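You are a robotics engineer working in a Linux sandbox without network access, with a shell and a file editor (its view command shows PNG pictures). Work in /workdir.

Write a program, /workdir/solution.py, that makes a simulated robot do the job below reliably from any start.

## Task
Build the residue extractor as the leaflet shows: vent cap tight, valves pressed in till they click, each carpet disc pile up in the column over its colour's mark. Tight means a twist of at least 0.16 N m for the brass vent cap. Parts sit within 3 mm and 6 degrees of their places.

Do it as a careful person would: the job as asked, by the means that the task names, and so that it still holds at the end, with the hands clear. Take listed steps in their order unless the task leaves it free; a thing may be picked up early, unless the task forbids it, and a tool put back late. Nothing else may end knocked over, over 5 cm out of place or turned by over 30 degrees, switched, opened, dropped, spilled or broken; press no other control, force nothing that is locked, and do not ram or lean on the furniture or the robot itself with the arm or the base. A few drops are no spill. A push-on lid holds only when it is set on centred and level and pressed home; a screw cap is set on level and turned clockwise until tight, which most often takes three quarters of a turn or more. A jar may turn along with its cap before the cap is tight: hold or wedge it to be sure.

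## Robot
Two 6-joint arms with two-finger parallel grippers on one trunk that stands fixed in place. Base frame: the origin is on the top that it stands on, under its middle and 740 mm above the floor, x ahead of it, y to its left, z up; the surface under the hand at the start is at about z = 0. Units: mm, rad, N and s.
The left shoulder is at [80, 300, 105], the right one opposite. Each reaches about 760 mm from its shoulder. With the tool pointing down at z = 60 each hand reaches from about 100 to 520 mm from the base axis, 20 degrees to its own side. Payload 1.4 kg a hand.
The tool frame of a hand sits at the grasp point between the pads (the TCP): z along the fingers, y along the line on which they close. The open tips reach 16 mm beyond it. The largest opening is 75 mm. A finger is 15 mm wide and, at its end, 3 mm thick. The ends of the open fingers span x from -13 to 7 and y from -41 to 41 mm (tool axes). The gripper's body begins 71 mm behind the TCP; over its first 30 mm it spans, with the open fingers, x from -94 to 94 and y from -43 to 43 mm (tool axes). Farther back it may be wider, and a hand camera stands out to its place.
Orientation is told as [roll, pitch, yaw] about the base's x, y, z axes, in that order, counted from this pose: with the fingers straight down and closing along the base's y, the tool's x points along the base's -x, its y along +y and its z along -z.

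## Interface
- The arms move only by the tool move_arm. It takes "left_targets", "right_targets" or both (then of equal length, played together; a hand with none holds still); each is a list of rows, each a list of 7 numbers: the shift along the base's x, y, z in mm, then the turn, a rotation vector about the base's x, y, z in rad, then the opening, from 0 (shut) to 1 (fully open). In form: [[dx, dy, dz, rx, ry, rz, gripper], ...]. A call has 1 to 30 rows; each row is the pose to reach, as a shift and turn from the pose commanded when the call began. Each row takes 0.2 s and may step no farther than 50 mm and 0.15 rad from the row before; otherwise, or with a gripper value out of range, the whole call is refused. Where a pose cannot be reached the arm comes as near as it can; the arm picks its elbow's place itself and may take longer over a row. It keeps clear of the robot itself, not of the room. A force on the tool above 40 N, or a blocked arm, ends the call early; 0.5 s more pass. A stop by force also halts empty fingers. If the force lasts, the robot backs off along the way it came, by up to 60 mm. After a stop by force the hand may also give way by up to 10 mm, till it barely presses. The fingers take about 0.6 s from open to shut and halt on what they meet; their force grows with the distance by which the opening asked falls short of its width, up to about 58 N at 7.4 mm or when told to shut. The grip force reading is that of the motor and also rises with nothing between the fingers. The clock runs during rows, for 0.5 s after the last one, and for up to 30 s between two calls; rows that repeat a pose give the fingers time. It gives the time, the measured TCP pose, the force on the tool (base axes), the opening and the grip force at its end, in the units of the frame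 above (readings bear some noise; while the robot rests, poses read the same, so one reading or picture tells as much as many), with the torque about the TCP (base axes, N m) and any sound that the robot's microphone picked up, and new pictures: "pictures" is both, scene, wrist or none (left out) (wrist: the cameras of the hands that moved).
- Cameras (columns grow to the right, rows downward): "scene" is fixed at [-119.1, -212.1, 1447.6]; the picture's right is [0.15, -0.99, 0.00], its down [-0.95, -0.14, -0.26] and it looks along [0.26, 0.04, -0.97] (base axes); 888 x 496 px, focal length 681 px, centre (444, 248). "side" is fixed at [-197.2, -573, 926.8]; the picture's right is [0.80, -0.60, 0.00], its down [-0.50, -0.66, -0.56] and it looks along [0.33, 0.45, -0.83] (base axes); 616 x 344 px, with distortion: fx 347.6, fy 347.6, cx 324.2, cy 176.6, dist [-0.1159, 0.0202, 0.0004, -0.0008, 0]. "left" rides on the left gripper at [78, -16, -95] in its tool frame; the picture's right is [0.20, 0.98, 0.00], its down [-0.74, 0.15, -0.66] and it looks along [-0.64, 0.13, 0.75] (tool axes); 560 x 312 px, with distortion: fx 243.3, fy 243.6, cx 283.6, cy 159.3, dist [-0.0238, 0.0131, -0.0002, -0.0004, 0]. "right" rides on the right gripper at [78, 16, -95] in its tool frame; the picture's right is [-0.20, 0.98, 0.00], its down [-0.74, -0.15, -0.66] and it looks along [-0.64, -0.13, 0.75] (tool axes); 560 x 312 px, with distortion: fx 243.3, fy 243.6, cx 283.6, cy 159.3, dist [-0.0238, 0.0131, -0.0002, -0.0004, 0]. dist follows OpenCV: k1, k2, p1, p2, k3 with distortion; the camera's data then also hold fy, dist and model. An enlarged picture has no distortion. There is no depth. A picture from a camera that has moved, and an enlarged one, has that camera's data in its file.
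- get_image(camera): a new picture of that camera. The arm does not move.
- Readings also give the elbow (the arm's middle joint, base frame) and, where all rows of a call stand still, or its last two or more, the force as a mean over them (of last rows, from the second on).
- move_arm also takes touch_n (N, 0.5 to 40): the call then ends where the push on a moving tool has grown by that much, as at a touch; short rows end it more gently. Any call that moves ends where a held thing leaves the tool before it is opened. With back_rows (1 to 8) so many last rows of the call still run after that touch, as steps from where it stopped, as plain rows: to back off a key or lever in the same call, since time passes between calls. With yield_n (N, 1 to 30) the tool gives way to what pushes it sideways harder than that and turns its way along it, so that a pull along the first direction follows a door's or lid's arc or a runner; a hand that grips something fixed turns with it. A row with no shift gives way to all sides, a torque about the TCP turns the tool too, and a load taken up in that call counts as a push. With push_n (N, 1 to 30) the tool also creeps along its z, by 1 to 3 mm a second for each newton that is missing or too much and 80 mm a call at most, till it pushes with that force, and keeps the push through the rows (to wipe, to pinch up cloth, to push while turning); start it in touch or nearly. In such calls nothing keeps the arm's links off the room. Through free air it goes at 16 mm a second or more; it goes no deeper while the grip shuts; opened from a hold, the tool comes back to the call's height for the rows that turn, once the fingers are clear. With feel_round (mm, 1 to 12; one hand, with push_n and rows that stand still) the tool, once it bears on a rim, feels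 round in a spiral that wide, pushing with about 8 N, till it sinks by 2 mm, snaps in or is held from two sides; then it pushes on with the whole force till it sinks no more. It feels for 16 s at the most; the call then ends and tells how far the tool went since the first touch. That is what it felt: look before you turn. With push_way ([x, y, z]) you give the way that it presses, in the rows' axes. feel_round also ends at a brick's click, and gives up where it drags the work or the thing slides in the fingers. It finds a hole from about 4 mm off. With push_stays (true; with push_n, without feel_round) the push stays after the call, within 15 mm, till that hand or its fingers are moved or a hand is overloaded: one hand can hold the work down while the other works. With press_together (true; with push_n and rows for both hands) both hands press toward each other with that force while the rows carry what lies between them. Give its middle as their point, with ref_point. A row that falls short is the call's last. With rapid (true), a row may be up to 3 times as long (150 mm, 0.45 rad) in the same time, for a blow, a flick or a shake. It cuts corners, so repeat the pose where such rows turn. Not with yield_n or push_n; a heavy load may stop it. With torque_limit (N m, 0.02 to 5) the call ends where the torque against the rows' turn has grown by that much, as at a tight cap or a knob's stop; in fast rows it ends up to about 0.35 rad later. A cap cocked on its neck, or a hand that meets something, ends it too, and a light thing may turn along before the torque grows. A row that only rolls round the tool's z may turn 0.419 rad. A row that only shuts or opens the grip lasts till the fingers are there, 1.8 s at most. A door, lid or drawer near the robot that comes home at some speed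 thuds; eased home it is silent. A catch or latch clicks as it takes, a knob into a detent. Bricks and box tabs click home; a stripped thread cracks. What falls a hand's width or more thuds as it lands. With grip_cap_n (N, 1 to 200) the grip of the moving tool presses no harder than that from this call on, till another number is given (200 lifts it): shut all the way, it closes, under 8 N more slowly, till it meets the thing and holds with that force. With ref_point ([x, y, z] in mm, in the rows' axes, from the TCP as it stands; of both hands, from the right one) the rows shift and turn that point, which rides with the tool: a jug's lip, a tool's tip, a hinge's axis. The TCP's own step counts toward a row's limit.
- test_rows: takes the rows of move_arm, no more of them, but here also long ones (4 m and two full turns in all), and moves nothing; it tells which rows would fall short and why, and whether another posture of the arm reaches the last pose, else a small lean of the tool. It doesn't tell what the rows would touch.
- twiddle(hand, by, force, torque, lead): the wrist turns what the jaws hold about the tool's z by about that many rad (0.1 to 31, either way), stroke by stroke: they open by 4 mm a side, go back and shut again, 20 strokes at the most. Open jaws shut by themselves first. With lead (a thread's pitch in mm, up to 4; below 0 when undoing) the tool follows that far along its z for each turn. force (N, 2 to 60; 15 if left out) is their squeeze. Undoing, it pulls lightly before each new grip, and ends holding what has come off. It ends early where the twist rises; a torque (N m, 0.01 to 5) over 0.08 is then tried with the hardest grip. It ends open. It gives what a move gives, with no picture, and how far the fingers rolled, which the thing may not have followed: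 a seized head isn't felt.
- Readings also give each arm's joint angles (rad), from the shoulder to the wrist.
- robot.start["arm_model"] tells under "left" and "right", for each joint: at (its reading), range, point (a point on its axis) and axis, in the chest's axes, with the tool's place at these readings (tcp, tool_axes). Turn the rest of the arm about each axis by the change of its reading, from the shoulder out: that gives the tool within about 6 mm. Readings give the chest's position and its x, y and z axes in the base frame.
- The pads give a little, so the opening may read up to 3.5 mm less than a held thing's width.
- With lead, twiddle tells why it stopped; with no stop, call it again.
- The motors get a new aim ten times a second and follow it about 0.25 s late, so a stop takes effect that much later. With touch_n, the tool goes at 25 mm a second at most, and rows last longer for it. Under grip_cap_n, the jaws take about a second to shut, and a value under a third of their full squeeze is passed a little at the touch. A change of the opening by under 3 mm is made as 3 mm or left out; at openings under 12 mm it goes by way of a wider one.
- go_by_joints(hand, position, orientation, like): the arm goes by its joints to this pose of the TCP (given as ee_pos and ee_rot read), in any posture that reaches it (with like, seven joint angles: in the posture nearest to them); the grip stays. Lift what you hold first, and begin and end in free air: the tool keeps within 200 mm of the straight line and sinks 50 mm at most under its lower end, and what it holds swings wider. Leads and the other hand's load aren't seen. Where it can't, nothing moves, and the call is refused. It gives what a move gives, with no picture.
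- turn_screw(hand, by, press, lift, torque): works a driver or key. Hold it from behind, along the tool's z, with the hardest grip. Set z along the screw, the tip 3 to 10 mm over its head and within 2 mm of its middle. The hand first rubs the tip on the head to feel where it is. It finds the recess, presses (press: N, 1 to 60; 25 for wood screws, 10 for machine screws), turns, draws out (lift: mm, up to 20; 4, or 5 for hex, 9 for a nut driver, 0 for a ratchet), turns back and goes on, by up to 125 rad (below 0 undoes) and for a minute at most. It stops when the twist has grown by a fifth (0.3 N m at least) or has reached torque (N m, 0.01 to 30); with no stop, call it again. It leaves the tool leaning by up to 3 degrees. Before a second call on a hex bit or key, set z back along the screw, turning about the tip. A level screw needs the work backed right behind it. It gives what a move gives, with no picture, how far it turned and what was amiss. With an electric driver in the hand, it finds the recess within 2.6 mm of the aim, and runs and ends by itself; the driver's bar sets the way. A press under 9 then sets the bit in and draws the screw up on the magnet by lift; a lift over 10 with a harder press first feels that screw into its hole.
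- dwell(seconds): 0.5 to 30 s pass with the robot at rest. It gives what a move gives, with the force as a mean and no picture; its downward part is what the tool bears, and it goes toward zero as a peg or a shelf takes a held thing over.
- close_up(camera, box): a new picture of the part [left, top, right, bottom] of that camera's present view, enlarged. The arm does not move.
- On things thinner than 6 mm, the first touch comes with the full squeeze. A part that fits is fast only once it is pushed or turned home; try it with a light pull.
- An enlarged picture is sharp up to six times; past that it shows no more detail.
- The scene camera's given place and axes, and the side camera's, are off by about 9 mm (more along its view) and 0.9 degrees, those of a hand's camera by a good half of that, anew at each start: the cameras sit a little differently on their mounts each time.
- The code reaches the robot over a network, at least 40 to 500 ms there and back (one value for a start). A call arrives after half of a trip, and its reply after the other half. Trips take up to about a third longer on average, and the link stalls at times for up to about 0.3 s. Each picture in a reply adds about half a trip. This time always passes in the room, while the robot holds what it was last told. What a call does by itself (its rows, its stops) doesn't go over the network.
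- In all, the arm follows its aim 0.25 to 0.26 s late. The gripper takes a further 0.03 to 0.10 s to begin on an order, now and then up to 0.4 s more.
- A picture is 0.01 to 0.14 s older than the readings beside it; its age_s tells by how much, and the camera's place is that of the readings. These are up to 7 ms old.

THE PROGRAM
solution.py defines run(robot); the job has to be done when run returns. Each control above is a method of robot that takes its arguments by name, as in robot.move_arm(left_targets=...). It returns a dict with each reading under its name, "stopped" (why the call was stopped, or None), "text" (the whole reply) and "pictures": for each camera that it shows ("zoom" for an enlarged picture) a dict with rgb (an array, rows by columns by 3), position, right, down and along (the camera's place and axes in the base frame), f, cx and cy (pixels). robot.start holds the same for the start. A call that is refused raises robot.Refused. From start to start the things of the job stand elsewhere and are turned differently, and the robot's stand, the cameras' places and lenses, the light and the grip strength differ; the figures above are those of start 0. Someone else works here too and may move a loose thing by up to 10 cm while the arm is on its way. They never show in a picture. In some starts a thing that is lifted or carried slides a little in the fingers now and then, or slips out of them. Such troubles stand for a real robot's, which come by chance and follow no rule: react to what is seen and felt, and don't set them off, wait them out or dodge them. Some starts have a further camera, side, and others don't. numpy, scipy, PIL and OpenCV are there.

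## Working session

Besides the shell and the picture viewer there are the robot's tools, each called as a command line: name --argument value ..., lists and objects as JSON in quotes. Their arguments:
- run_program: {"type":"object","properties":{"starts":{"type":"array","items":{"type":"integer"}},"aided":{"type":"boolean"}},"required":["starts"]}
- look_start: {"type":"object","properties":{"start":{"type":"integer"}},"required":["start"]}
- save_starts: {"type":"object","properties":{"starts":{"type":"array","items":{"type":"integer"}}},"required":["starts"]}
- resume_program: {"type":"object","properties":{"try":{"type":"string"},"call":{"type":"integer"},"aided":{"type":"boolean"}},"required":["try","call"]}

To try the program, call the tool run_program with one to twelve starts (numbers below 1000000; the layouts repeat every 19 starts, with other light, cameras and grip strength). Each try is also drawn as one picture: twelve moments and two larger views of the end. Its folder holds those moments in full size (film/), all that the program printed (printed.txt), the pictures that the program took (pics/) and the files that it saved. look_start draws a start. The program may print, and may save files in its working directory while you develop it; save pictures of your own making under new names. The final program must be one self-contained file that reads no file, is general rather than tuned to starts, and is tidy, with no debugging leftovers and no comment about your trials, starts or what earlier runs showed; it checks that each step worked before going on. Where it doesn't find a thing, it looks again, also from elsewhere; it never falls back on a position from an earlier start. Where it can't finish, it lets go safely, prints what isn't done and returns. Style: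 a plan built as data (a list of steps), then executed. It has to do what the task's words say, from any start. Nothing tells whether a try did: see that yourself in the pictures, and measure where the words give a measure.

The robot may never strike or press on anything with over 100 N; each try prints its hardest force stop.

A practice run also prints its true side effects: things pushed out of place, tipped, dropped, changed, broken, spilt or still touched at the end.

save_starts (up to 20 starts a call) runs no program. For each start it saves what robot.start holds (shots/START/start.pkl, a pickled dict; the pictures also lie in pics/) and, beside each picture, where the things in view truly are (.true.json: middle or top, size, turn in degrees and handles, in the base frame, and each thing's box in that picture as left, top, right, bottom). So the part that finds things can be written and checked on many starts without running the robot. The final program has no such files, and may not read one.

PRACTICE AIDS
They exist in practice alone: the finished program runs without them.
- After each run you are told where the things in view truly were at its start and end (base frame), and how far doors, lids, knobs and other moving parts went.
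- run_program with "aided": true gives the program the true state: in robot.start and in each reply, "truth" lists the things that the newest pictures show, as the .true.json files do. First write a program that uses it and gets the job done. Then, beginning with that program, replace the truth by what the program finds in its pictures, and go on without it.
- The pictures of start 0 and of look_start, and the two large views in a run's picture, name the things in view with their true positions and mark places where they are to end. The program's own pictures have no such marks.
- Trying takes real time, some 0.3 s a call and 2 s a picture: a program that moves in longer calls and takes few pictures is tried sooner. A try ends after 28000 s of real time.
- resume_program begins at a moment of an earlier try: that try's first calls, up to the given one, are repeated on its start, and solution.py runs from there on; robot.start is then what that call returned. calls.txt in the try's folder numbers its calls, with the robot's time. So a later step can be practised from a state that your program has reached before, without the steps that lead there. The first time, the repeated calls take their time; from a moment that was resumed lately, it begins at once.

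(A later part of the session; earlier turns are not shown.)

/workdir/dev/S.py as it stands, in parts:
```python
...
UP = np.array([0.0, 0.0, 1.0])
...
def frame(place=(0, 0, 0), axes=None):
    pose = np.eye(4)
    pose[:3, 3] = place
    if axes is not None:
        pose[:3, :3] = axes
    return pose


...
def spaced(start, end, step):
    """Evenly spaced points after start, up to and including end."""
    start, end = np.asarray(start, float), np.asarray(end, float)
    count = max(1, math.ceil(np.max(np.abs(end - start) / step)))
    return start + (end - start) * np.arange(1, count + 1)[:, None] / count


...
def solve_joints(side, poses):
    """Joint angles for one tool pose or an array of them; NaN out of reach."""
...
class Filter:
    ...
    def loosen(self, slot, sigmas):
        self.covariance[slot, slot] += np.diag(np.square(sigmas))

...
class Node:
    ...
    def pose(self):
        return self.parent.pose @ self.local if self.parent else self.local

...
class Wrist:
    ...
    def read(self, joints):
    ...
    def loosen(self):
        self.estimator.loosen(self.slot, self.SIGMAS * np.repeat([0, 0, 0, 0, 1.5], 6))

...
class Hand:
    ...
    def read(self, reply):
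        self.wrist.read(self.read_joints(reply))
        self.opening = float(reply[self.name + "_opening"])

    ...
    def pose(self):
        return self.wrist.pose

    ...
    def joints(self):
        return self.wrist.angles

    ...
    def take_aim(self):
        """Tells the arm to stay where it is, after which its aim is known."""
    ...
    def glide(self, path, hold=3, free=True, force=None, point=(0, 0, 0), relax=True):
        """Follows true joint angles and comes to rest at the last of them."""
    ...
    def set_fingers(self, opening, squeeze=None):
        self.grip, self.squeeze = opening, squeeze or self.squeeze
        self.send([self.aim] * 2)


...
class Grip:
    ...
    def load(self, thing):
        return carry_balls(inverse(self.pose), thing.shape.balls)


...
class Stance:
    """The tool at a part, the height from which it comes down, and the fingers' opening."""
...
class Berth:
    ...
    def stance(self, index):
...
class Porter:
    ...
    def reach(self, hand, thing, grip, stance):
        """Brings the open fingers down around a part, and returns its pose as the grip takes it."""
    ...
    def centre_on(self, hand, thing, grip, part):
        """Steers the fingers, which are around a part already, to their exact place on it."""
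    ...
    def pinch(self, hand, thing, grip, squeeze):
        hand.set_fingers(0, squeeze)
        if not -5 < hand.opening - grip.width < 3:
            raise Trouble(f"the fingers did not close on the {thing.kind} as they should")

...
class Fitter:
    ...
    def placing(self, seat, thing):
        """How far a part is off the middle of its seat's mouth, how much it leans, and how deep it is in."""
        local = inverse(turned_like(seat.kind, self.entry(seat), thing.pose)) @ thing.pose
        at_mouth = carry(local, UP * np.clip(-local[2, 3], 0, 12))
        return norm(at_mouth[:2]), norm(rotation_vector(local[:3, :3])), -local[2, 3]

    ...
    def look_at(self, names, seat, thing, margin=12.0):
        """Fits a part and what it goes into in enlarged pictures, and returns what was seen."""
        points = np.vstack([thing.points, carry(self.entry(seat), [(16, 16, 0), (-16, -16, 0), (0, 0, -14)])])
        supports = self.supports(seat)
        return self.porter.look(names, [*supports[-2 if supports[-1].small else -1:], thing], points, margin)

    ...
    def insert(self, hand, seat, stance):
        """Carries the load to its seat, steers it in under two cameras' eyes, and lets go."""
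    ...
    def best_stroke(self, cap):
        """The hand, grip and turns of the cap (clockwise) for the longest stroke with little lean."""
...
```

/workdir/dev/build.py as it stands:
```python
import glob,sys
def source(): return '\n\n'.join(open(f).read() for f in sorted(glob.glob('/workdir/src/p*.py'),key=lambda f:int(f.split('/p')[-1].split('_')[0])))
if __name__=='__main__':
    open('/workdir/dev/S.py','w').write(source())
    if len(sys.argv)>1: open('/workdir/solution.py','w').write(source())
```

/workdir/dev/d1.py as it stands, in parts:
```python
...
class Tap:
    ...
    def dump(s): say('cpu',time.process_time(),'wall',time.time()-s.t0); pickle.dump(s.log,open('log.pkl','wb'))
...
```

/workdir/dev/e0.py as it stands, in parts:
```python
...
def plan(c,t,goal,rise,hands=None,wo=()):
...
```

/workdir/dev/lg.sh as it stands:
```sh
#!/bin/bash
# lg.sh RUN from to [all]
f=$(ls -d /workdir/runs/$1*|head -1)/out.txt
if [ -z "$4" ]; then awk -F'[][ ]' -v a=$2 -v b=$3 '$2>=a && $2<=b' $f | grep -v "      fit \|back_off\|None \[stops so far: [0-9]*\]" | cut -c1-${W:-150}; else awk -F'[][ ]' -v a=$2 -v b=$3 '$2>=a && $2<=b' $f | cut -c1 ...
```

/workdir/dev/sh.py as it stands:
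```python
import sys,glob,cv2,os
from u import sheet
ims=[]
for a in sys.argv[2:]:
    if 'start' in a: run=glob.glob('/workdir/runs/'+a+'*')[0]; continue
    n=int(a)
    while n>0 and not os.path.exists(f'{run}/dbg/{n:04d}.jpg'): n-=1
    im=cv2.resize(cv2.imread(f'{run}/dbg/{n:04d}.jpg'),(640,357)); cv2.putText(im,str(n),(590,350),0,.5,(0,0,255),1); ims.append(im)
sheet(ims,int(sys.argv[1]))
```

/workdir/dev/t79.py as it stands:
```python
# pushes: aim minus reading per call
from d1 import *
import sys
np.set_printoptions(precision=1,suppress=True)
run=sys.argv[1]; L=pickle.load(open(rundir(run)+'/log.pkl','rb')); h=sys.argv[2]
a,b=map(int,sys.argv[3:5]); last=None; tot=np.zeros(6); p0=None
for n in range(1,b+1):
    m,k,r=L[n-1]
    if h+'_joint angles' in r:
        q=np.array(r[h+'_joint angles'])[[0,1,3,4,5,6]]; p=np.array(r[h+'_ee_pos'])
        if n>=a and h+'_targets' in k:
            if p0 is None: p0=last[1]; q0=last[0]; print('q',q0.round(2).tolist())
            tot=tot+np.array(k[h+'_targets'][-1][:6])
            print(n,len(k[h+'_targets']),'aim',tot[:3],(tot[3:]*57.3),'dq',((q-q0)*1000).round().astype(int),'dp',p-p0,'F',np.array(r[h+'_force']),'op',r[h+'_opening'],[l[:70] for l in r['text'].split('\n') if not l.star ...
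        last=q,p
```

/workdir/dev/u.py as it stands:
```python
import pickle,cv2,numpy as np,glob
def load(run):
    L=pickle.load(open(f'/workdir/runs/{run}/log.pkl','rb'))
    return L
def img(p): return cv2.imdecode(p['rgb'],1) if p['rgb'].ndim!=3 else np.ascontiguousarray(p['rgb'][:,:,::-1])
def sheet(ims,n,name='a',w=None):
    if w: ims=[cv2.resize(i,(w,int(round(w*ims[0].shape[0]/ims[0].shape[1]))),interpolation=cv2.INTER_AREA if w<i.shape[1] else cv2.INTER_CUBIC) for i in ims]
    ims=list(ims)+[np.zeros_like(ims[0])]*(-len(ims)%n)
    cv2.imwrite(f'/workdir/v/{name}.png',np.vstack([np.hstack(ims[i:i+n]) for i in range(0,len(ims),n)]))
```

```bash
cd /workdir/dev; python build.py; cat > e1.py <<'E'
from d2 import *
import d2, d1
def go(robot):
    tap=Tap(robot)
    try:
        job=pickle.load(open('/workdir/runs/026_start248/cp/0135.pkl','rb')); job.cell.robot=tap
        f=job.fitter; cell=f.cell; porter=f.porter; seat=job.plan[0].seat; cap=f.filled[seat]
        hand,grip,spins=f.best_stroke(cap)
        start=frame(cap.pose[:3,3])@spins[0]; stance=Stance(0.0,start@grip.pose,start,25.0,grip.width+14)
        porter.reach(hand,cap,grip,stance)
        def tr():
            t=[x for x in (tap.truth or []) if 'cap' in x['name']]
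            return t and (t[0]['yaw'],t[0]['centre'])
        for k,(sq,lim) in enumerate([(28,None),(28,0.1),(28,0.16),(28,0.16),(12,0.16),(12,0.16),(12,0.16),(12,0.16),(12,None),(20,0.16),(20,None),(28,0.16),(28,0.2),(28,None),(40,0.25),(40,0.3),(40,None),(58,0.35),(58,None)]):
            porter.pinch(hand,cap,grip,sq)
            path=solve_joints(hand.side,frame(cap.pose[:3,3])@spins@grip.pose); out=[]
            send=hand.send
            if lim: hand.send=lambda aims,**o: send(aims,torque_limit=lim,**o)
            try:
                for piece in np.array_split(path[1:],2):
                    hand.glide(piece,hold=2,free=False,force=-3*UP,relax=False)
                    out.append(round(tap.last[hand.name+'_moment'][2],2))
            except Trouble as e:
                out.append((str(e),round(tap.last[hand.name+'_moment'][2],2),round(float(np.degrees(path[0][5]-hand.joints[5])))))
                hand.send=send; hand.take_aim()
            hand.send=send
            ff=tap.last[hand.name+'_finger_force']
            hand.send([hand.rest_aim]); hand.set_fingers(stance.opening)
            cell.filter.loosen(cap.slot,[0.1,0.1,1.0,0.01,0.01,0])
            hand.glide(spaced(hand.joints,path[0],0.13))
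            f.look_at([hand.name],seat,cap,25)
            print(k,sq,lim,out,'F',ff,tr(),round(f.placing(seat,cap)[2],1),cell.sounds[-60:])
            porter.centre_on(hand,cap,grip,start)
    except Exception: print(traceback.format_exc())
    finally: tap.dump()
E
cp /workdir/solution.py /workdir/dev/wrapper.py
cat > /workdir/solution.py <<'E'
import sys; sys.path.insert(0,'/workdir/dev')
import e1
def run(robot): e1.go(robot)
E
```

```text
(no output)
```

resume_program --try "026_start248" --call 135 --aided true

```text
start 248: the program ran to its end; ended at 279 s after 18 calls; force stops 0; side effects: res vent is still touched; picture: runs/027_start248/film.png
truly, at the start (base frame, mm): orange vial rack middle [410.0, 114.0, 31.0], turned 180.0 degrees; white extractor lid middle [419.0, -110.0, 21.0], turned 100.0 degrees; collecting vial middle [130.0, -394.0, 28.0], turned 101.0 degrees; filter column middle [158.0, 196.0, 34.0], turned 11.0 degrees; blue carpet disc middle [448.0, -434.0, 7.0], turned 69.0 degrees; collecting vial middle [170.0, -91.0, 28.0], turned 49.0 degrees; filter column middle [379.0, 254.0, 42.0], turned 3.0 degrees; yellow carpet disc middle [134.0, -163.0, 7.0], turned -53.0 degrees; collecting vial middle [287.0, -278.0, 28.0], turned 35.0 degrees; filter column middle [290.0, 343.0, 34.0], turned 121.0 degrees; red carpet disc middle [143.0, -348.0, 7.0], turned -48.0 degrees; collecting vial middle [456.0, -343.0, 28.0], turned 161.0 degrees; filter column middle [432.0, 38.0, 34.0], turned 137.0 degrees; green carpet disc middle [433.0, -243.0, 7.0], turned -98.0 degrees; teal flow valve middle [149.0, 14.0, 10.0], turned 5.0 degrees; teal flow valve middle [161.0, 267.0, 10.0], turned 85.0 degrees
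truly, at the end (base frame, mm): orange vial rack middle [410.0, 114.0, 31.0], turned 180.0 degrees; white extractor lid middle [419.0, -110.0, 21.0], turned 100.0 degrees; collecting vial middle [130.0, -394.0, 28.0], turned 101.0 degrees; filter column middle [158.0, 196.0, 34.0], turned 11.0 degrees; blue carpet disc middle [448.0, -434.0, 7.0], turned 69.0 degrees; collecting vial middle [170.0, -91.0, 28.0], turned 49.0 degrees; filter column middle [379.0, 254.0, 42.0], turned 3.0 degrees; yellow carpet disc middle [134.0, -163.0, 7.0], turned -53.0 degrees; collecting vial middle [287.0, -278.0, 28.0], turned 35.0 degrees; filter column middle [290.0, 343.0, 34.0], turned 121.0 degrees; red carpet disc middle [143.0, -348.0, 7.0], turned -48.0 degrees; collecting vial middle [456.0, -343.0, 28.0], turned 161.0 degrees; filter column middle [432.0, 38.0, 34.0], turned 137.0 degrees; green carpet disc middle [433.0, -243.0, 7.0], turned -98.0 degrees; teal flow valve middle [149.0, 14.0, 10.0], turned 5.0 degrees; teal flow valve middle [161.0, 267.0, 10.0], turned 85.0 degrees
Traceback (most recent call last):
  File "/workdir/dev/e1.py", line 30, in go
    hand.glide(spaced(hand.joints,path[0],0.13))
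    ~~~~~~~~~~^^^^^^^^^^^^^^^^^^^^^^^^^^^^^^^^^^
  File "/workdir/dev/S.py", line 1315, in glide
    raise Trouble(f"the {self.name} arm did not get where it was sent")
S.Trouble: the right arm did not get where it was sent
```

```bash
cd /workdir/dev; cat ../runs/027_start248/out.txt | cut -c1-200; python - <<'E'
import re
s=open('e1.py').read()
s=s.replace("hand.glide(spaced(hand.joints,path[0],0.13))","hand.glide(path[:1+int(np.argmin(norm(path-hand.joints,axis=1)))][::-1])")
open('e1.py','w').write(s)
E
```

```text
[6 253s]       fit right lid m 0.63/0.65 n 238 sur 1 1.0px [ 0.1 -1.3 -0.3 -0.   0.1 -0. ]
[6 253s]       fit right base m 0.72/0.72 n 248 sur 0 0.9px [-0.1  0.1  0.1  0.1  0.1  0. ]
[6 253s]       fit right rack m 0.66/0.62 n 154 sur 0 0.6px [ 0.1 -0.1 -0.6 -0.1  0.1 -0. ]
[6 253s]       fit right foot m 0.96/0.97 n 56 sur 1 1.1px [-0.7  0.3  1.   0.   0.1 -0.1]
[7 253s]       fit right base m 0.66/0.67 n 389 sur 4 2.3px [ 0.3 -0.7  0.7  0.1 -0.1  0.1]
[7 253s]       fit right cap m 0.66/0.66 n 183 sur 1 3.8px [-0.2 -0.4 -0.4  0.1  0.6 -0. ]
[9 257s]       fit right cap m 0.69/0.69 n 271 sur 1 5.6px [ 0.4 -0.3  0.7 -0.  -0.3 -0. ]
[9 257s]     steer [ 0.2 -0.3  0.5] [ 0.1 -0.3 -0.1] -> [ 0.2 -0.3  0.5] in 0
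[10 259s]     pinch 26.40 of 27.40 F 23.70
[18 279s] cpu 1.31 wall 46.84
```

resume_program --try "026_start248" --call 135 --aided true

```text
start 248: the program ran to its end; ended at 592 s after 172 calls; force stops 0; side effects: none; picture: runs/028_start248/film.png
truly, at the start (base frame, mm): orange vial rack middle [410.0, 114.0, 31.0], turned 180.0 degrees; white extractor lid middle [419.0, -110.0, 21.0], turned 100.0 degrees; collecting vial middle [130.0, -394.0, 28.0], turned 101.0 degrees; filter column middle [158.0, 196.0, 34.0], turned 11.0 degrees; blue carpet disc middle [448.0, -434.0, 7.0], turned 69.0 degrees; collecting vial middle [170.0, -91.0, 28.0], turned 49.0 degrees; filter column middle [379.0, 254.0, 42.0], turned 3.0 degrees; yellow carpet disc middle [134.0, -163.0, 7.0], turned -53.0 degrees; collecting vial middle [287.0, -278.0, 28.0], turned 35.0 degrees; filter column middle [290.0, 343.0, 34.0], turned 121.0 degrees; red carpet disc middle [143.0, -348.0, 7.0], turned -48.0 degrees; collecting vial middle [456.0, -343.0, 28.0], turned 161.0 degrees; filter column middle [432.0, 38.0, 34.0], turned 137.0 degrees; green carpet disc middle [433.0, -243.0, 7.0], turned -98.0 degrees; teal flow valve middle [149.0, 14.0, 10.0], turned 5.0 degrees; teal flow valve middle [161.0, 267.0, 10.0], turned 85.0 degrees
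truly, at the end (base frame, mm): orange vial rack middle [410.0, 114.0, 31.0], turned 180.0 degrees; white extractor lid middle [419.0, -110.0, 21.0], turned 100.0 degrees; collecting vial middle [130.0, -394.0, 28.0], turned 101.0 degrees; filter column middle [158.0, 196.0, 34.0], turned 11.0 degrees; blue carpet disc middle [448.0, -434.0, 7.0], turned 69.0 degrees; collecting vial middle [170.0, -91.0, 28.0], turned 49.0 degrees; filter column middle [379.0, 254.0, 42.0], turned 3.0 degrees; yellow carpet disc middle [134.0, -163.0, 7.0], turned -53.0 degrees; collecting vial middle [287.0, -278.0, 28.0], turned 35.0 degrees; filter column middle [290.0, 343.0, 34.0], turned 121.0 degrees; red carpet disc middle [143.0, -348.0, 7.0], turned -48.0 degrees; collecting vial middle [456.0, -343.0, 28.0], turned 161.0 degrees; filter column middle [432.0, 38.0, 34.0], turned 137.0 degrees; green carpet disc middle [433.0, -243.0, 7.0], turned -98.0 degrees; teal flow valve middle [149.0, 14.0, 10.0], turned 5.0 degrees; teal flow valve middle [161.0, 267.0, 10.0], turned 85.0 degrees
0 28 None [0.12, 0.12] F 23.9 [] 7.5 
1 28 0.1 [0.12, 0.1] F 24.3 [] 8.0 
2 28 0.16 [0.11, 0.11] F 25.0 [] 8.8 
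3 28 0.16 [0.13, 0.11] F 29.5 [] 9.5 
4 12 0.16 [0.16, 0.1] F 13.6 [] 10.2 
5 12 0.16 [0.09, 0.24] F 13.3 [] 10.4 
6 12 0.16 [0.28, 0.25] F 13.1 [] 10.5 
7 12 0.16 [('the right arm was stopped: stopped in row 3 (right hand): the torque grew by the amount asked; the commanded pose is now the measured one', -0.19, -4)] F 14.2 [] 10.5 
8 12 None [0.23, 0.23] F 13.0 [] 10.6 
9 20 0.16 [('the right arm was stopped: stopped in row 3 (right hand): the torque grew by the amount asked; the commanded pose is now the measured one', -0.13, -4)] F 17.7 [] 10.6 
10 20 None [0.22, 0.23] F 19.9 [] 10.7 
11 28 0.16 [('the right arm was stopped: stopped in row 3 (right hand): the torque grew by the amount asked; the commanded pose is now the measured one', -0.18, -9)] F 29.0 [] 10.6 
12 28 0.2 [('the right arm was stopped: stopped in row 4 (right hand): the torque grew by the amount asked; the commanded pose is now the measured one', -0.08, -9)] F 28.4 [] 10.6 
13 28 None [0.25, 0.24] F 26.6 [] 10.7 
14 40 0.25 [('the right arm was stopped: stopped in row 4 (right hand): the torque grew by the amount asked; the commanded pose is now the measured one', -0.14, -11)] F 37.9 [] 10.5 
15 40 0.3 [('the right arm was stopped: stopped in row 4 (right hand): the torque grew by the amount asked; the commanded pose is now the measured one', -0.23, -12)] F 36.7 [] 10.7 
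16 40 None [0.26, 0.27] F 37.0 [] 10.9 
17 58 0.35 [('the right arm was stopped: stopped in row 3 (right hand): the torque grew by the amount asked; the commanded pose is now the measured one', -0.26, -11)] F 49.7 [] 10.8 
18 58 None [0.29, 0.3] F 49.6 [] 10.9
```

```bash
cd /workdir/dev; cp wrapper.py ../solution.py; ./lg.sh 026_start254 640 760 | cut -c1-140
```

```text
[641 927s]       NOFIT left rack m 0.29/0.31 n 335 sur 1 3.7px [-0.6  0.5  0.1 -0.1  0.1 -0.1]
[641 927s]     placing vial aside 0.27 lean 1.26 depth 6.75 seen [rack vial]
[641 927s]   enter right [right left] <Seat> -> True
[646 934s]     placing vial aside 0.38 lean 0.28 depth 21.61 seen [rack vial]
[646 934s]   verify <Seat> vial@[288,-69,47] [right left] -> True
[646 934s] ===== put the lid on cpu 58.52
[646 934s]   PICK left lid@[420,-142,20] final lean 40 h 24.50 cost 0.02 0.08
[650 948s]   recheck left lid@[420,-142,20]
[651 948s]   confirm left lid@[420,-142,20] 0.48
[652 948s]       NOFIT left lid m 0.47/0.63 n 361 sur 29 2.6px [ 0.1 -0.6 -1.6 -0.1  0.2  0.2]
[652 948s]   forget lid@[420,-142,20]
[653 948s]     sightings lid0.51@[408,-106]
[653 948s]   TROUBLE the lid is no longer where it was
[653 948s] ===== put the lid on cpu 64.12
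[653 948s]   recover 0
[657 963s]   complete
[657 963s]   visit [ 224.55 -364.72    5.93] [[-306.68  -24.2  1394.97]]
[659 967s]   face right <(5, 3)> <function> -> True
[659 967s]   inspect right
[660 967s]   visit [ 224.46 -364.71    5.93] [[-306.68  -24.2  1394.97]]
[662 971s]   face right <(5, 3)> <function> -> True
[662 971s]   inspect right
[663 971s]   visit [ 405.99 -103.31   20.42] [[-48.19  79.84  85.74]]
[665 975s]   face right <(5, 3)> <function> -> True
[665 975s]   inspect right
[666 975s]   PICK right lid@[406,-104,20] final lean 16 h 22.50 cost 0.14 0.03
[668 983s]   recheck right lid@[406,-104,20]
[669 983s]       NOFIT right rack m 0.33/0.38 n 174 sur 3 1.0px [-0.6  0.1  0.6  0.   0.1 -0. ]
[669 983s]   confirm right lid@[406,-104,20] 0.48
[670 983s]       NOFIT right lid m 0.45/0.51 n 335 sur 9 2.1px [-0.1  0.8 -1.   0.1  0.3  0.1]
[670 983s]   forget lid@[406,-104,20]
[671 983s]       NOFIT right rack m 0.31/0.36 n 174 sur 3 1.0px [-0.5  0.1  0.6 -0.   0.1 -0.1]
[671 983s]     sightings lid0.46@[406,-102]
[674 992s]     steer [ 0.2 -0.1 -3.1] [-0.1  0.  -0. ] -> [0.5 0.5 0.8] in 1
[675 993s]     pinch 27.70 of 27.60 F 53.00
[676 995s]   insert right <Seat> <Stance>
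[680 1006s]   face left <(15, 3)> <function> [[ 0.89  0.31  1.43  1.19 -0.19 -0.67] [ 0.89  0.3   1.52  1.11 -0.18 -0.66]] -> True
[680 1006s]   watchers right <Seat> <Stance> -> [right left]
[682 1006s]       NOFIT left rack m 0.31/0.27 n 305 sur 1 0.8px [ 0.6 -0.6  1.3 -0.2 -0.1  0.1]
[684 1006s]       NOFIT left lid m 0.26/0.21 n 355 sur 6 2.3px [ 0.2 -1.3  1.6 -0.3 -0.7 -0.1]
[684 1006s]     placing lid aside 2.91 lean 1.04 depth -12.78 seen [lid base]
[684 1006s]   line_up right [right left] <Seat>
[692 1017s]     steer [-1.5 -2.5 -9.8] [-0.5 -0.6 -0.4] -> [-2.5 -3.8 -1.5] in 8
[694 1017s]       NOFIT left lid m 0.25/0.25 n 352 sur 7 2.7px [-0.3 -0.   0.7 -0.8 -0.7 -0.2]
[694 1017s]     placing lid aside 4.15 lean 1.10 depth -4.24 seen [lid base]
[702 1027s]     steer [-2.3 -3.4 -1.2] [-0.2  0.6 -0.1] -> [-1.3 -4.4 -1.8] in 8
[704 1027s]       NOFIT left lid m 0.24/0.28 n 352 sur 8 2.7px [-0.4  0.   0.8 -0.9 -0.3 -0.1]
[704 1027s]     placing lid aside 3.95 lean 1.31 depth -4.31 seen [lid base]
[712 1038s]     steer [-1.4 -3.7 -1.3] [-0.3  0.8 -0.3] -> [-2.1 -3.4 -1.9] in 8
[714 1038s]       NOFIT left lid m 0.22/0.26 n 351 sur 8 2.7px [-0.7 -0.   0.8 -0.6 -0.6  0.3]
[714 1038s]     placing lid aside 3.74 lean 1.25 depth -4.76 seen [lid base]
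[722 1048s]     steer [-1.8 -3.3 -1.7] [-0.5  0.5 -0.2] -> [-1.5 -3.6 -1.9] in 8
[724 1048s]       NOFIT left lid m 0.23/0.25 n 352 sur 8 2.7px [-0.6 -0.1  0.5 -0.7 -0.3  0.2]
[724 1048s]     placing lid aside 3.71 lean 1.24 depth -4.82 seen [lid base]
[732 1058s]     steer [-1.5 -3.4 -1.8] [-0.3  0.7 -0.2] -> [-1.5 -3.4 -1.7] in 8
[734 1058s]       NOFIT left lid m 0.21/0.24 n 351 sur 9 2.7px [-0.6 -0.2  0.4 -0.7 -0.3  0.3]
[734 1058s]     placing lid aside 3.62 lean 1.29 depth -4.65 seen [lid base]
[742 1068s]     steer [-1.4 -3.3 -1.6] [-0.4  0.7 -0.2] -> [-1.6 -3.4 -1.6] in 8
[744 1068s]       NOFIT left lid m 0.21/0.30 n 351 sur 11 2.7px [-0.7 -0.   0.6 -0.6 -0.4  0.4]
[744 1068s]     placing lid aside 3.64 lean 1.26 depth -4.50 seen [lid base]
[747 1071s]       NOFIT left lid m 0.28/0.32 n 351 sur 6 2.6px [-1.2  0.7  1.4 -0.3 -0.7  0.2]
[747 1071s]     placing lid aside 3.60 lean 0.92 depth -3.76 seen [lid base]
[747 1071s]   enter right [right left] <Seat> -> False
[751 1074s]       NOFIT left rack m 0.26/0.28 n 306 sur 2 0.8px [ 0.3 -0.1  0.5  0.  -0.1 -0. ]
[753 1074s]       NOFIT left lid m 0.26/0.28 n 349 sur 5 2.6px [-0.4 -0.5  1.9 -0.6 -0.8 -0. ]
[753 1074s]     placing lid aside 4.72 lean 1.13 depth -7.51 seen [lid base]
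[753 1074s]   line_up right [right left] <Seat>
```

```bash
cd /workdir/dev; python sh.py 2 026_start254 652 670 683 684 703 704; python t79.py 026_start254 right 684 700 | head -40
```

```text
q [0.89, 0.3, 1.42, 1.18, 1.4, -0.69]
685 4 aim [-0.7 -0.7 -9.6] [-0.1 -0.6 -0.4] dq [  6  -7  46 -51  12   5] dp [ 0.5  1.4 -8.8] F [2.4 3.8 2. ] op 27.7 []
686 2 aim [ -1.4  -1.6 -10.9] [-0.5 -0.3 -0.4] dq [  7  -7  47 -51  12   7] dp [ 0.4  1.3 -9. ] F [2.1 3.6 2.3] op 27.7 []
687 2 aim [ -2.8  -4.2 -12.2] [-1.2 -0.  -0.7] dq [ 11  -7  47 -49  14   7] dp [-0.2  1.9 -9.3] F [1.9 2.3 0.9] op 27.7 []
688 2 aim [ -4.8  -6.6 -13.7] [-2.1  0.2 -0.9] dq [ 14  -7  53 -54  24   9] dp [ -0.5   1.5 -10.6] F [4.  6.1 2.2] op 27.7 []
690 2 aim [ -6.2  -9.5 -13.6] [-2.3  0.6 -1.2] dq [ 13  -7  53 -56  22   9] dp [  0.    1.5 -10.4] F [2.5 4.  2.6] op 27.7 []
691 2 aim [ -8.  -12.8 -13.8] [-2.9  0.8 -1.5] dq [ 13 -14  60 -61  24   9] dp [-0.2  1.4 -9.6] F [1.5 1.5 0.2] op 27.7 []
692 2 aim [ -8.5 -14.8 -14.7] [-3.1  1.5 -1.9] dq [  7 -12  56 -59  15   9] dp [ 0.3  1.2 -9.3] F [2.1 3.2 0.4] op 27.7 []
695 2 aim [ -5.9  -9.8 -13.8] [-2.1  0.8 -1.3] dq [  9 -14  56 -61  15   9] dp [ 0.   1.7 -9.2] F [ 0.6  1.3 -1.2] op 27.7 []
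696 2 aim [ -7.3 -12.3 -14.8] [-2.1  1.3 -1.4] dq [  6 -17  60 -61   7   4] dp [-0.5  1.1 -8.5] F [-0.5  0.3  0. ] op 27.7 []
697 2 aim [ -8.6 -16.  -16.8] [-3.   1.6 -2. ] dq [  6 -17  65 -64  10   5] dp [-0.1  1.  -9.5] F [0.5 3.2 1.4] op 27.7 []
698 2 aim [ -9.5 -18.7 -17.8] [-3.7  1.7 -2.4] dq [  7 -26  73 -73  14   7] dp [ 0.1  0.3 -8.9] F [1.7 2.7 0.8] op 27.7 []
700 2 aim [-11.7 -20.3 -19.2] [-4.1  2.2 -2.3] dq [  9 -26  72 -73  10   5] dp [-0.6  1.7 -8.5] F [-1.4 -0.6 -2.3] op 27.7 []
```

View /workdir/v/a.png

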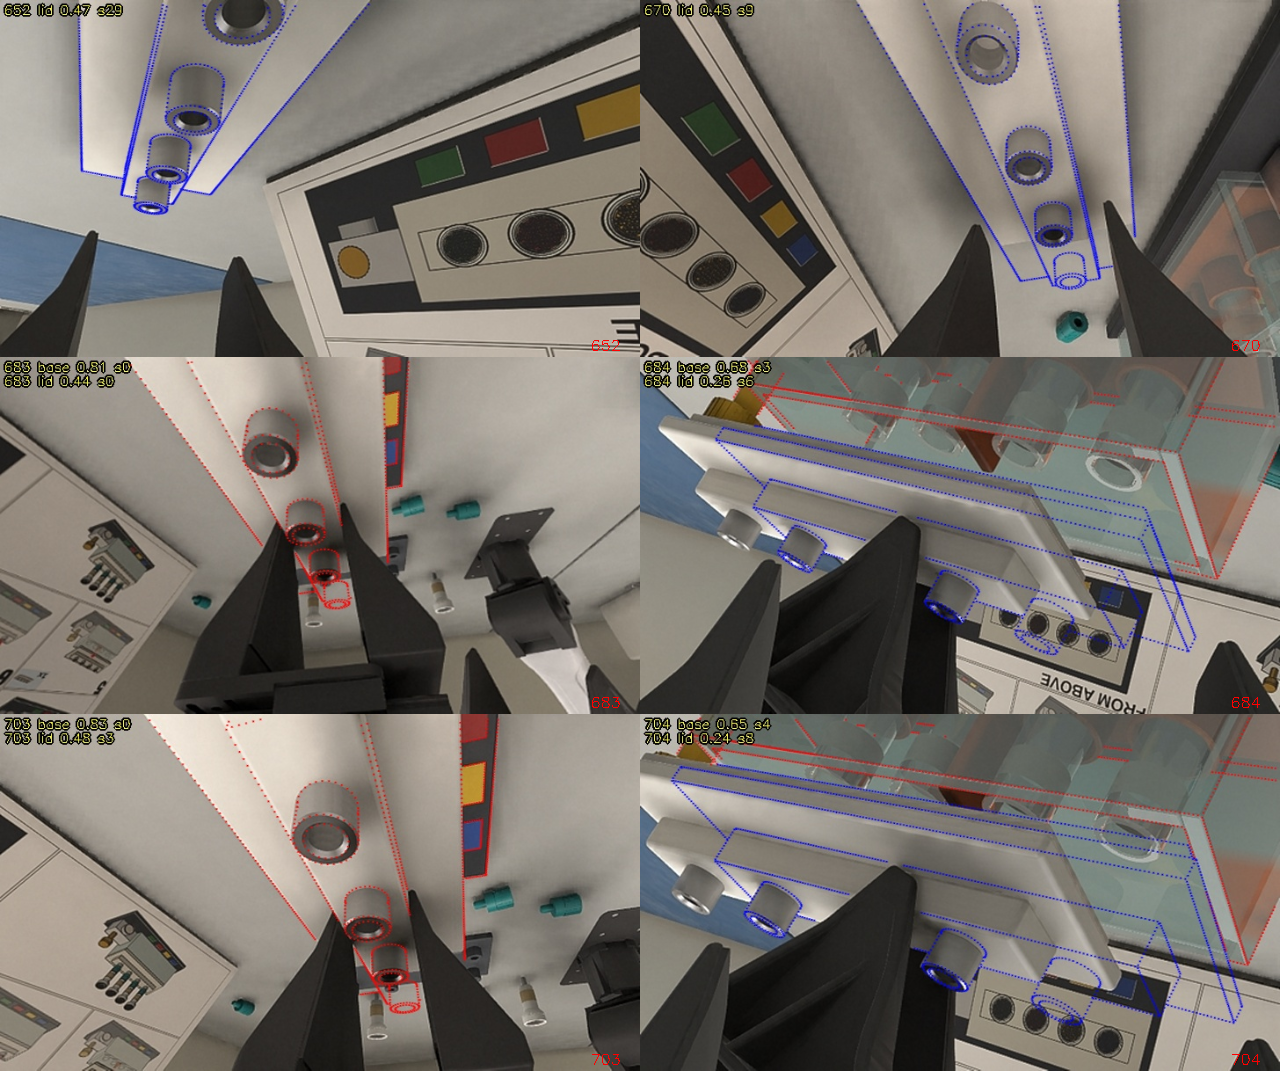

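```bash
cd /workdir/src; sed -n 1,390p p4_vision.py
```

```text
# ------------------------------------------------------- fitting to pictures

def camera_pose(picture):
    left, _, right = np.linalg.svd(np.c_[picture["right"], picture["down"], picture["along"]])
    return frame(picture["position"], left @ right)


class View:
    """An undistorted picture, and the node of the camera that took it."""

    def __init__(self, picture, camera):
        self.camera, self.focal = camera, float(picture["f"])
        self.centre = np.array([picture["cx"], picture["cy"]]) - 0.5
        image = np.ascontiguousarray(picture["rgb"][:, :, :3])
        self.size = np.array(image.shape[1::-1])
        if "dist" in picture:
            ideal = np.array([[self.focal, 0, self.centre[0]], [0, self.focal, self.centre[1]], [0, 0, 1]])
            real = ideal.copy()
            real[1, 1] = picture["fy"]
            maps = cv2.initUndistortRectifyMap(real, np.array(picture["dist"]), None, ideal,
                                               image.shape[1::-1], cv2.CV_32FC1)
            image = cv2.remap(image, *maps, cv2.INTER_CUBIC, borderMode=cv2.BORDER_REPLICATE)
        self.image = image
        self.smooth = cv2.GaussianBlur(image.astype(np.float32), (0, 0), 0.8)
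        self.levels = {}

    @property
    def eye(self):
        return self.camera.pose[:3, 3]

    @cached_property
    def flattened(self):
        """The view with its light and shade all but evened out, so that colours make the edges."""
        flat = copy(self)
        flat.smooth, flat.levels = self.smooth * (120 / (self.smooth.mean(2, keepdims=True) + 12)) ** 0.8, {}
        return flat

    def project(self, points):
        """Pixels and depths of points."""
        local = carry(inverse(self.camera.pose), points)
        return local[..., :2] / np.maximum(local[..., 2:], 5) * self.focal + self.centre, local[..., 2]

    def rays(self, pixels):
        flat = (np.asarray(pixels, float) - self.centre) / self.focal
        return np.concatenate([flat, np.ones_like(flat[..., :1])], -1) @ self.camera.pose[:3, :3].T

    def inside(self, pixels, border=3):
        return ((pixels > border) & (pixels < self.size - 1 - border)).all(-1)

    def scale(self, point):
        """Pixels per mm at a point."""
        return self.focal / max(60.0, float(self.project(point)[1]))

    def level(self, shrink):
        """The picture shrunk by a whole factor: colours, edge directions, noise."""
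        if shrink not in self.levels:
            small = self.smooth
            if shrink > 1:
                width, height = self.size // shrink
                small = cv2.resize(small[:height * shrink, :width * shrink], (width, height),
                                   interpolation=cv2.INTER_AREA)
                small = cv2.GaussianBlur(small, (0, 0), 0.6)
            gx, gy = (cv2.Sobel(small, -1, *order, scale=1 / 8) for order in ((1, 0), (0, 1)))
            xx, yy, xy = (cv2.transform(g, np.full((1, 3), 1 / 3)) for g in (gx * gx, gy * gy, gx * gy))
            noise = 0.6 + 1.6 * math.sqrt(np.percentile((xx + yy)[::4, ::4], 40))
            ways = np.dstack([xx - yy, 2 * xy]) / (xx + yy + noise ** 2)[..., None]
            self.levels[shrink] = small, cv2.GaussianBlur(ways, (0, 0), 0.8), noise
        return self.levels[shrink]

    def edge_peaks(self, pixels, normals, reach, shrink):
        """Offsets and weights of the edges met along each normal."""
        image, ways, noise = self.level(shrink)
        half = math.ceil(reach / shrink) + 2
        steps = np.arange(-half, half + 1)
        places = ((pixels + 0.5) / shrink - 0.5)[:, None] + normals[:, None] * steps[:, None]
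        along = normals[:, None, ::-1] * [-1.3, 1.3]
        profile = sum(sample(image, places + side * along) for side in (-1, 0, 1)) / 3
        slope = np.sqrt(((profile[:, 2:] - profile[:, :-2]) ** 2).mean(2)) / 2
        before, peak, after = slope[:, :-2], slope[:, 1:-1], slope[:, 2:]
        way = sample(ways, places[:, 2:-2])
        agreement = (way * doubled(normals)[:, None]).sum(2) / (norm(way, axis=2) + 1e-6)
        weights = ((peak >= before) & (peak > after)) * peak ** 2 / (peak ** 2 + noise ** 2)
        weights *= np.clip(2 * agreement - 1, 0, 1) * (0.8 + 0.12 * np.log1p(peak))
        fraction = np.clip(0.5 * (before - after) / (before - 2 * peak + after - 1e-6), -0.5, 0.5)
        return (steps[2:-2] + fraction) * shrink, weights


def sample(image, pixels):
    return cv2.remap(image, pixels.astype(np.float32), None, cv2.INTER_LINEAR,
                     borderMode=cv2.BORDER_REPLICATE)


def doubled(normals):
    """Directions with their angle doubled, so that opposite ones are equal."""
    x, y = normals[..., 0], normals[..., 1]
    return np.stack([x * x - y * y, 2 * x * y], -1).astype(np.float32)


def shift_scores(ways, pixels, normals, reach):
    """How well the edges agree with the picture at each shift up to the reach."""
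    side, corners = 2 * reach + 1, np.round(pixels).astype(int) - reach
    scores = np.zeros((side, side), np.float32)
    if len(pixels):
        low = corners.min(0)
        size = (corners.max(0) - low + side).tolist()
        window = cv2.warpAffine(ways, np.c_[np.eye(2), -low], size, flags=cv2.INTER_NEAREST)
        first, second = cv2.split(window)
        for (x, y), (a, b) in zip((corners - low).tolist(), (doubled(normals) / len(pixels)).tolist()):
            scores += a * first[y:y + side, x:x + side] + b * second[y:y + side, x:x + side]
    return scores


def peaks(scores, count, apart):
    """The highest local maxima of a map as (value, column, row)."""
    top = cv2.dilate(scores, np.ones((2 * apart + 1,) * 2, np.uint8))
    rows, columns = np.nonzero((scores >= top) & (scores > 0))
    order = np.argsort(-scores[rows, columns])[:count]
    return [(float(scores[rows[i], columns[i]]), columns[i], rows[i]) for i in order]


class Trace:
    """The edges of a shape that a view can see, as points with image normals."""

    def __init__(self, view, shape, pose, blockers, spacing=4.0, most=360, cropped=True):
        self.view, self.pivot = view, carry(pose, shape.middle)
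        step = spacing / view.scale(self.pivot)
        points, ways = shape.edges(carry(inverse(pose), view.eye), step)
        points, ways = carry(pose, points), ways @ pose[:3, :3].T
        pixels, depths = view.project(points)
        run = view.project(points + 0.1 * ways)[0] - pixels
        length = norm(run, axis=1)
        framed = view.inside(pixels) if cropped else True
        seen = np.flatnonzero(framed & (depths > 20) & (length * depths > 0.03 * view.focal))
        seen = seen[::1 + len(seen) // (2 * most)]
        seen = seen[~shape.solids.moved(pose).grown(-0.3).hide(points[seen], view.eye)]
        bare = len(seen)
        seen = seen[~blockers.hide(points[seen], view.eye)]
        self.open_share = len(seen) / max(bare, 1)
        self.points, self.pixels = points[seen], pixels[seen]
        self.normals = run[seen, ::-1] * [1, -1] / length[seen, None]

    def __len__(self):
        return len(self.points)

    def offset(self, move):
        """How far, in mm and on average, a move of the shape shifts its edges in the picture."""
        shifts = self.view.project(carry(move, self.points))[0] - self.pixels
        return np.abs((shifts * self.normals).sum(1)).mean() / self.view.scale(self.pivot)

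    def motion(self):
        """Pixel motion of each point with a twist about the pivot (n x 2 x 6)."""
        camera = self.view.camera.pose
        local = carry(inverse(camera), self.points)
        slant = local[:, :2, None] / local[:, 2:, None]
        shift = (camera[:3, :2].T - slant * camera[:3, 2]) * self.view.focal / local[:, 2:, None]
        return np.concatenate([shift, np.cross((self.points - self.pivot)[:, None], shift)], 2)


@dataclass
class Fit:
    """A fitted pose, the information behind it, the mm to a pixel (grain), the spread of its edges,
    and the share of them that were found: of all (support), and in the least found direction (weakest)."""
    pose: np.ndarray
    support: float = 0.0
    count: int = 0
    twist: np.ndarray = None
    information: np.ndarray = None
    pull: np.ndarray = None
    surprise: float = 0.0
    weakest: float = 0.0
    grain: float = 1.0
    spread: float = 1.0

    @property
    def merit(self):
        return (2 * self.support + self.weakest) / 3 - 0.004 * self.surprise


def rough_twists(trace, prior, count, coarse):
    """Likely starts for a fit, and their blur: a search within the prior."""
    motion = trace.motion()
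    centroid = motion.mean(0)
    spread = centroid @ prior @ centroid.T + np.eye(2) * 1e-3
    extent = float(norm(trace.pixels.std(0)))
    reach = 3.2 * math.sqrt(np.linalg.eigvalsh(spread)[1])
    shrink = max(coarse, min(4, round(min(extent / 22, reach / 6))))
    gain = prior @ centroid.T @ np.linalg.inv(spread)
    values, vectors = np.linalg.eigh(prior - gain @ centroid @ prior)
    rest = vectors * np.sqrt(np.maximum(values, 0))
    _, sizes, modes = np.linalg.svd(np.einsum("ni,nij->nj", trace.normals, motion) @ rest, False)
    grids = []
    for size, most in zip(sizes / math.sqrt(len(trace)), (4, 1)):
        steps = min(most, int(2.2 * size / (1.8 * shrink) + 0.4))
        grids.append(np.arange(-steps, steps + 1) * 2.2 / (steps + 0.5))
    reach = int(np.clip(reach / shrink + 1, 2, 70))
    shifts = np.moveaxis(np.mgrid[-reach:reach + 1, -reach:reach + 1][::-1], 0, -1) * shrink
    cost = np.einsum("...i,ij,...j", shifts, np.linalg.inv(spread + np.eye(2) * shrink ** 2), shifts)
    some, found = slice(None, None, 1 + len(trace) // 110), []
    for mix in itertools.product(*grids):
        twist = rest @ (modes[:2].T @ mix)
        pixels = (trace.pixels[some] + motion[some] @ twist + 0.5) / shrink - 0.5
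        scores = shift_scores(trace.view.level(shrink)[1], pixels, trace.normals[some], reach)
        scores *= np.exp(-0.012 * (cost + np.dot(mix, mix))).astype(np.float32)
        found += [(value, shifts[y, x], twist + gain @ shifts[y, x]) for value, x, y in peaks(scores, count, 2)]
    chosen = []
    for value, shift, twist in sorted(found, key=lambda item: -item[0]):
        if all(norm(shift - other) > 2.5 * shrink and value > 0.7 * best for best, other, _ in chosen):
            chosen.append((value, shift, twist))
    return [twist for _, _, twist in chosen[:count]] or [np.zeros(6)], 2.4 * shrink


def refine(view, shape, start, prior, blockers, twist, blur, coarse):
    """Draws the model's edges onto those of the picture, coarse to fine."""
    pivot, stiffness = carry(start, shape.middle), np.linalg.inv(prior)
    finest = max(0.9 * coarse, 0.22 * view.scale(pivot))
    blur = max(blur, 1.5 * finest)
    for width in [*np.geomspace(blur, finest, 1 + math.ceil(math.log(blur / finest) / 0.45)), finest]:
        trace = Trace(view, shape, nudged(start, twist, pivot), blockers)
        if len(trace) < 12:
            return Fit(start)
        slopes = np.einsum("ni,nij->nj", trace.normals, trace.motion())
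        offsets, weights = view.edge_peaks(trace.pixels, trace.normals, 2.5 * width, max(coarse, int(width / 2.2)))
        change = np.zeros(6)
        for _ in range(3):
            at = slopes @ change
            match = weights * np.exp(-0.5 * ((offsets - at[:, None]) / width) ** 2)
            target = (match ** 3 * offsets).sum(1) / ((match ** 3).sum(1) + 1e-12)
            trust = np.minimum(match.max(1), 1)
            weighted = slopes.T * trust / (1.5 * width) ** 2
            information, pull = weighted @ slopes, weighted @ (target - at)
            step = np.linalg.solve(information + stiffness, pull - stiffness @ (twist + change))
            change, pull = change + step, pull - information @ step
        twist = twist + change
    shares = eigh(trace.normals.T * trust @ trace.normals, trace.normals.T @ trace.normals + np.eye(2))[0]
    grain = 1 / view.scale(pivot)
    return Fit(nudged(start, twist, pivot), float(trust.mean()), len(trace), twist, information, pull,
               float(twist @ stiffness @ twist), float(shares[0]), grain, norm(trace.pixels.std(0)) * grain)


def fit_shape(view, shape, start, prior, blockers, tries=3):
    """The best fit of a shape near a starting pose with the given covariance."""
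    view = view.flattened if shape.roughness else view
    trace = Trace(view, shape, start, blockers)
    if len(trace) < 12:
        return Fit(start)
    prior = prior + np.diag([1e-3] * 3 + [1e-7] * 3)
    coarse = max(1, round(shape.roughness * view.scale(trace.pivot)))
    twists, blur = rough_twists(trace, prior, tries, coarse)
    return max((refine(view, shape, start, prior, blockers, twist, blur, coarse) for twist in twists),
               key=lambda fit: fit.merit)


# ------------------------------------------------------------ Kalman filter

class Filter:
    """The joint covariance of the errors of all nodes."""

    def __init__(self):
        self.covariance, self.nodes = np.zeros((0, 0)), []

    def enrol(self, node, count):
        size = len(self.covariance)
        self.covariance = np.pad(self.covariance, (0, count))
        self.nodes.append(node)
        return slice(size, size + count)

    def fade(self, slot, sigmas, keep=0.0):
        """Keeps a share of what is known of some errors and renews the rest."""
        keep = np.broadcast_to(keep, len(sigmas))
        self.covariance[slot] *= keep[:, None]
        self.covariance[:, slot] *= keep
        self.covariance[slot, slot] += np.diag(np.square(sigmas) * (1 - keep ** 2))

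    def loosen(self, slot, sigmas):
        self.covariance[slot, slot] += np.diag(np.square(sigmas))

    def relation(self, node, camera, pivot):
        """How a node moves against a camera with the errors, and that covariance."""
        slopes = node.twists(pivot) - camera.twists(pivot)
        return slopes, slopes @ self.covariance @ slopes.T

    def absorb(self, node, camera, shape, fit, slack=1.0):
        """Takes in a fit that began at the node's present pose; with slack it counts for less."""
        start, eye = node.pose, camera.pose
        pivot = carry(start, shape.middle)
        slopes, prior = self.relation(node, camera, pivot)
        sight = pivot - eye[:3, 3]
        blur = math.hypot(0.11, 0.6 * fit.grain) * slack
        floor = np.diag([blur ** 2] * 3 + [(1.2 * blur / fit.spread) ** 2] * 3)
        floor[:3, :3] += np.outer(sight, sight) * ((0.5 * blur / fit.spread) ** 2 + 0.005 ** 2)
        soften = np.linalg.inv(np.eye(6) + fit.information @ floor)
        information = soften @ fit.information
        gain = self.covariance @ slopes.T @ np.linalg.inv(np.eye(6) + information @ prior)
        errors = gain @ soften @ (fit.information @ fit.twist + fit.pull)
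        self.correct(errors)
        reached = twist_between(start, eye @ inverse(camera.pose) @ node.pose, pivot)
        self.correct(gain @ information @ (slopes @ errors - reached))
        self.covariance -= gain @ information @ slopes @ self.covariance
        self.covariance = (self.covariance + self.covariance.T) / 2

    def correct(self, errors):
        for node in self.nodes:
            node.correct(errors[node.slot])


class Node:
    """An uncertain pose, given relative to a parent node or to the base frame."""

    def __init__(self, estimator, pose, sigmas, parent=None, middle=(0, 0, 0)):
        self.estimator, self.middle = estimator, middle
        self.slot = estimator.enrol(self, 6)
        self.put(pose, sigmas, parent)

    def put(self, pose, sigmas, parent=None):
        """Starts afresh from a pose; the sigmas are along the parent's axes."""
        self.parent, self.sigmas = parent, sigmas
        self.local = inverse(parent.pose) @ pose if parent else pose
        self.estimator.fade(self.slot, sigmas)

    @property
    def pose(self):
        return self.parent.pose @ self.local if self.parent else self.local

    @property
    def centre(self):
        return carry(self.pose, self.middle)

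    def twists(self, point):
        if self.parent:
            slopes, axes = self.parent.twists(point), self.parent.pose[:3, :3]
        else:
            slopes, axes = np.zeros((6, len(self.estimator.covariance))), np.eye(3)
        slopes[:, self.slot] = np.block([[axes, cross_matrix(self.centre - point) @ axes],
                                         [np.zeros((3, 3)), axes]])
        return slopes

    def correct(self, twist):
        self.local = nudged(self.local, twist, carry(self.local, self.middle))


class Wrist:
    """The tool of an arm: its joint readings plus a model of their errors.

    The error of a joint is a sum of five terms: an offset, two that vary with
    the angle, the backlash, and a remainder that is forgotten as the arm moves.
    """

    USUAL = np.array([0.0, 0.4, 1.5, 1.0, 0.0, 0.0])
    SIGMAS = np.radians(np.outer([1.4, 1.3, 0.7, 0.05, 0.16], np.ones(6))).ravel()
    BACKLASH = math.radians(0.12)

    def __init__(self, estimator, side, joints):
        self.estimator, self.side, self.joints = estimator, side, joints
        self.play, self.weights = np.zeros(6), np.outer([0, 0, 0, -0.6 * self.BACKLASH, 0], np.ones(6))
        self.slot = estimator.enrol(self, 30)
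        estimator.fade(self.slot, self.SIGMAS)
        self.correct(np.zeros(30))

    def terms(self, joints):
        away = joints - self.USUAL
        return np.stack(np.broadcast_arrays(1.0, np.sin(away), 1 - np.cos(away), self.play, 1.0), axis=-2)

    def error_at(self, joints):
        return (self.weights * self.terms(joints)).sum(-2)

    def reading_for(self, angles):
        return angles - self.error_at(angles - self.error_at(angles))

    def read(self, joints):
        moved = joints - self.joints
        moved[np.abs(moved) < 0.0004] = 0
        keep = np.ones((5, 6))
        keep[4] = np.exp(-np.sqrt(np.abs(moved) / 0.15 + np.abs(moved).sum() / 3))
        self.estimator.fade(self.slot, self.SIGMAS, keep.ravel())
        self.joints, self.play = joints, np.clip(self.play + moved / self.BACKLASH / 2, -1, 1)
        self.correct((self.weights * (keep - 1)).ravel())

    def loosen(self):
        self.estimator.loosen(self.slot, self.SIGMAS * np.repeat([0, 0, 0, 0, 1.5], 6))

    def twists(self, point):
        slopes = np.zeros((6, len(self.estimator.covariance)))
        twists = joint_twists(self.side, self.angles, point)
        slopes[:, self.slot] = np.tile(twists, 5) * self.terms(self.joints).ravel()
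        return slopes

    def correct(self, errors):
        self.weights = self.weights + errors.reshape(5, 6)
        self.angles = self.joints + self.error_at(self.joints)
        self.pose = tool_pose(self.side, self.angles)
```

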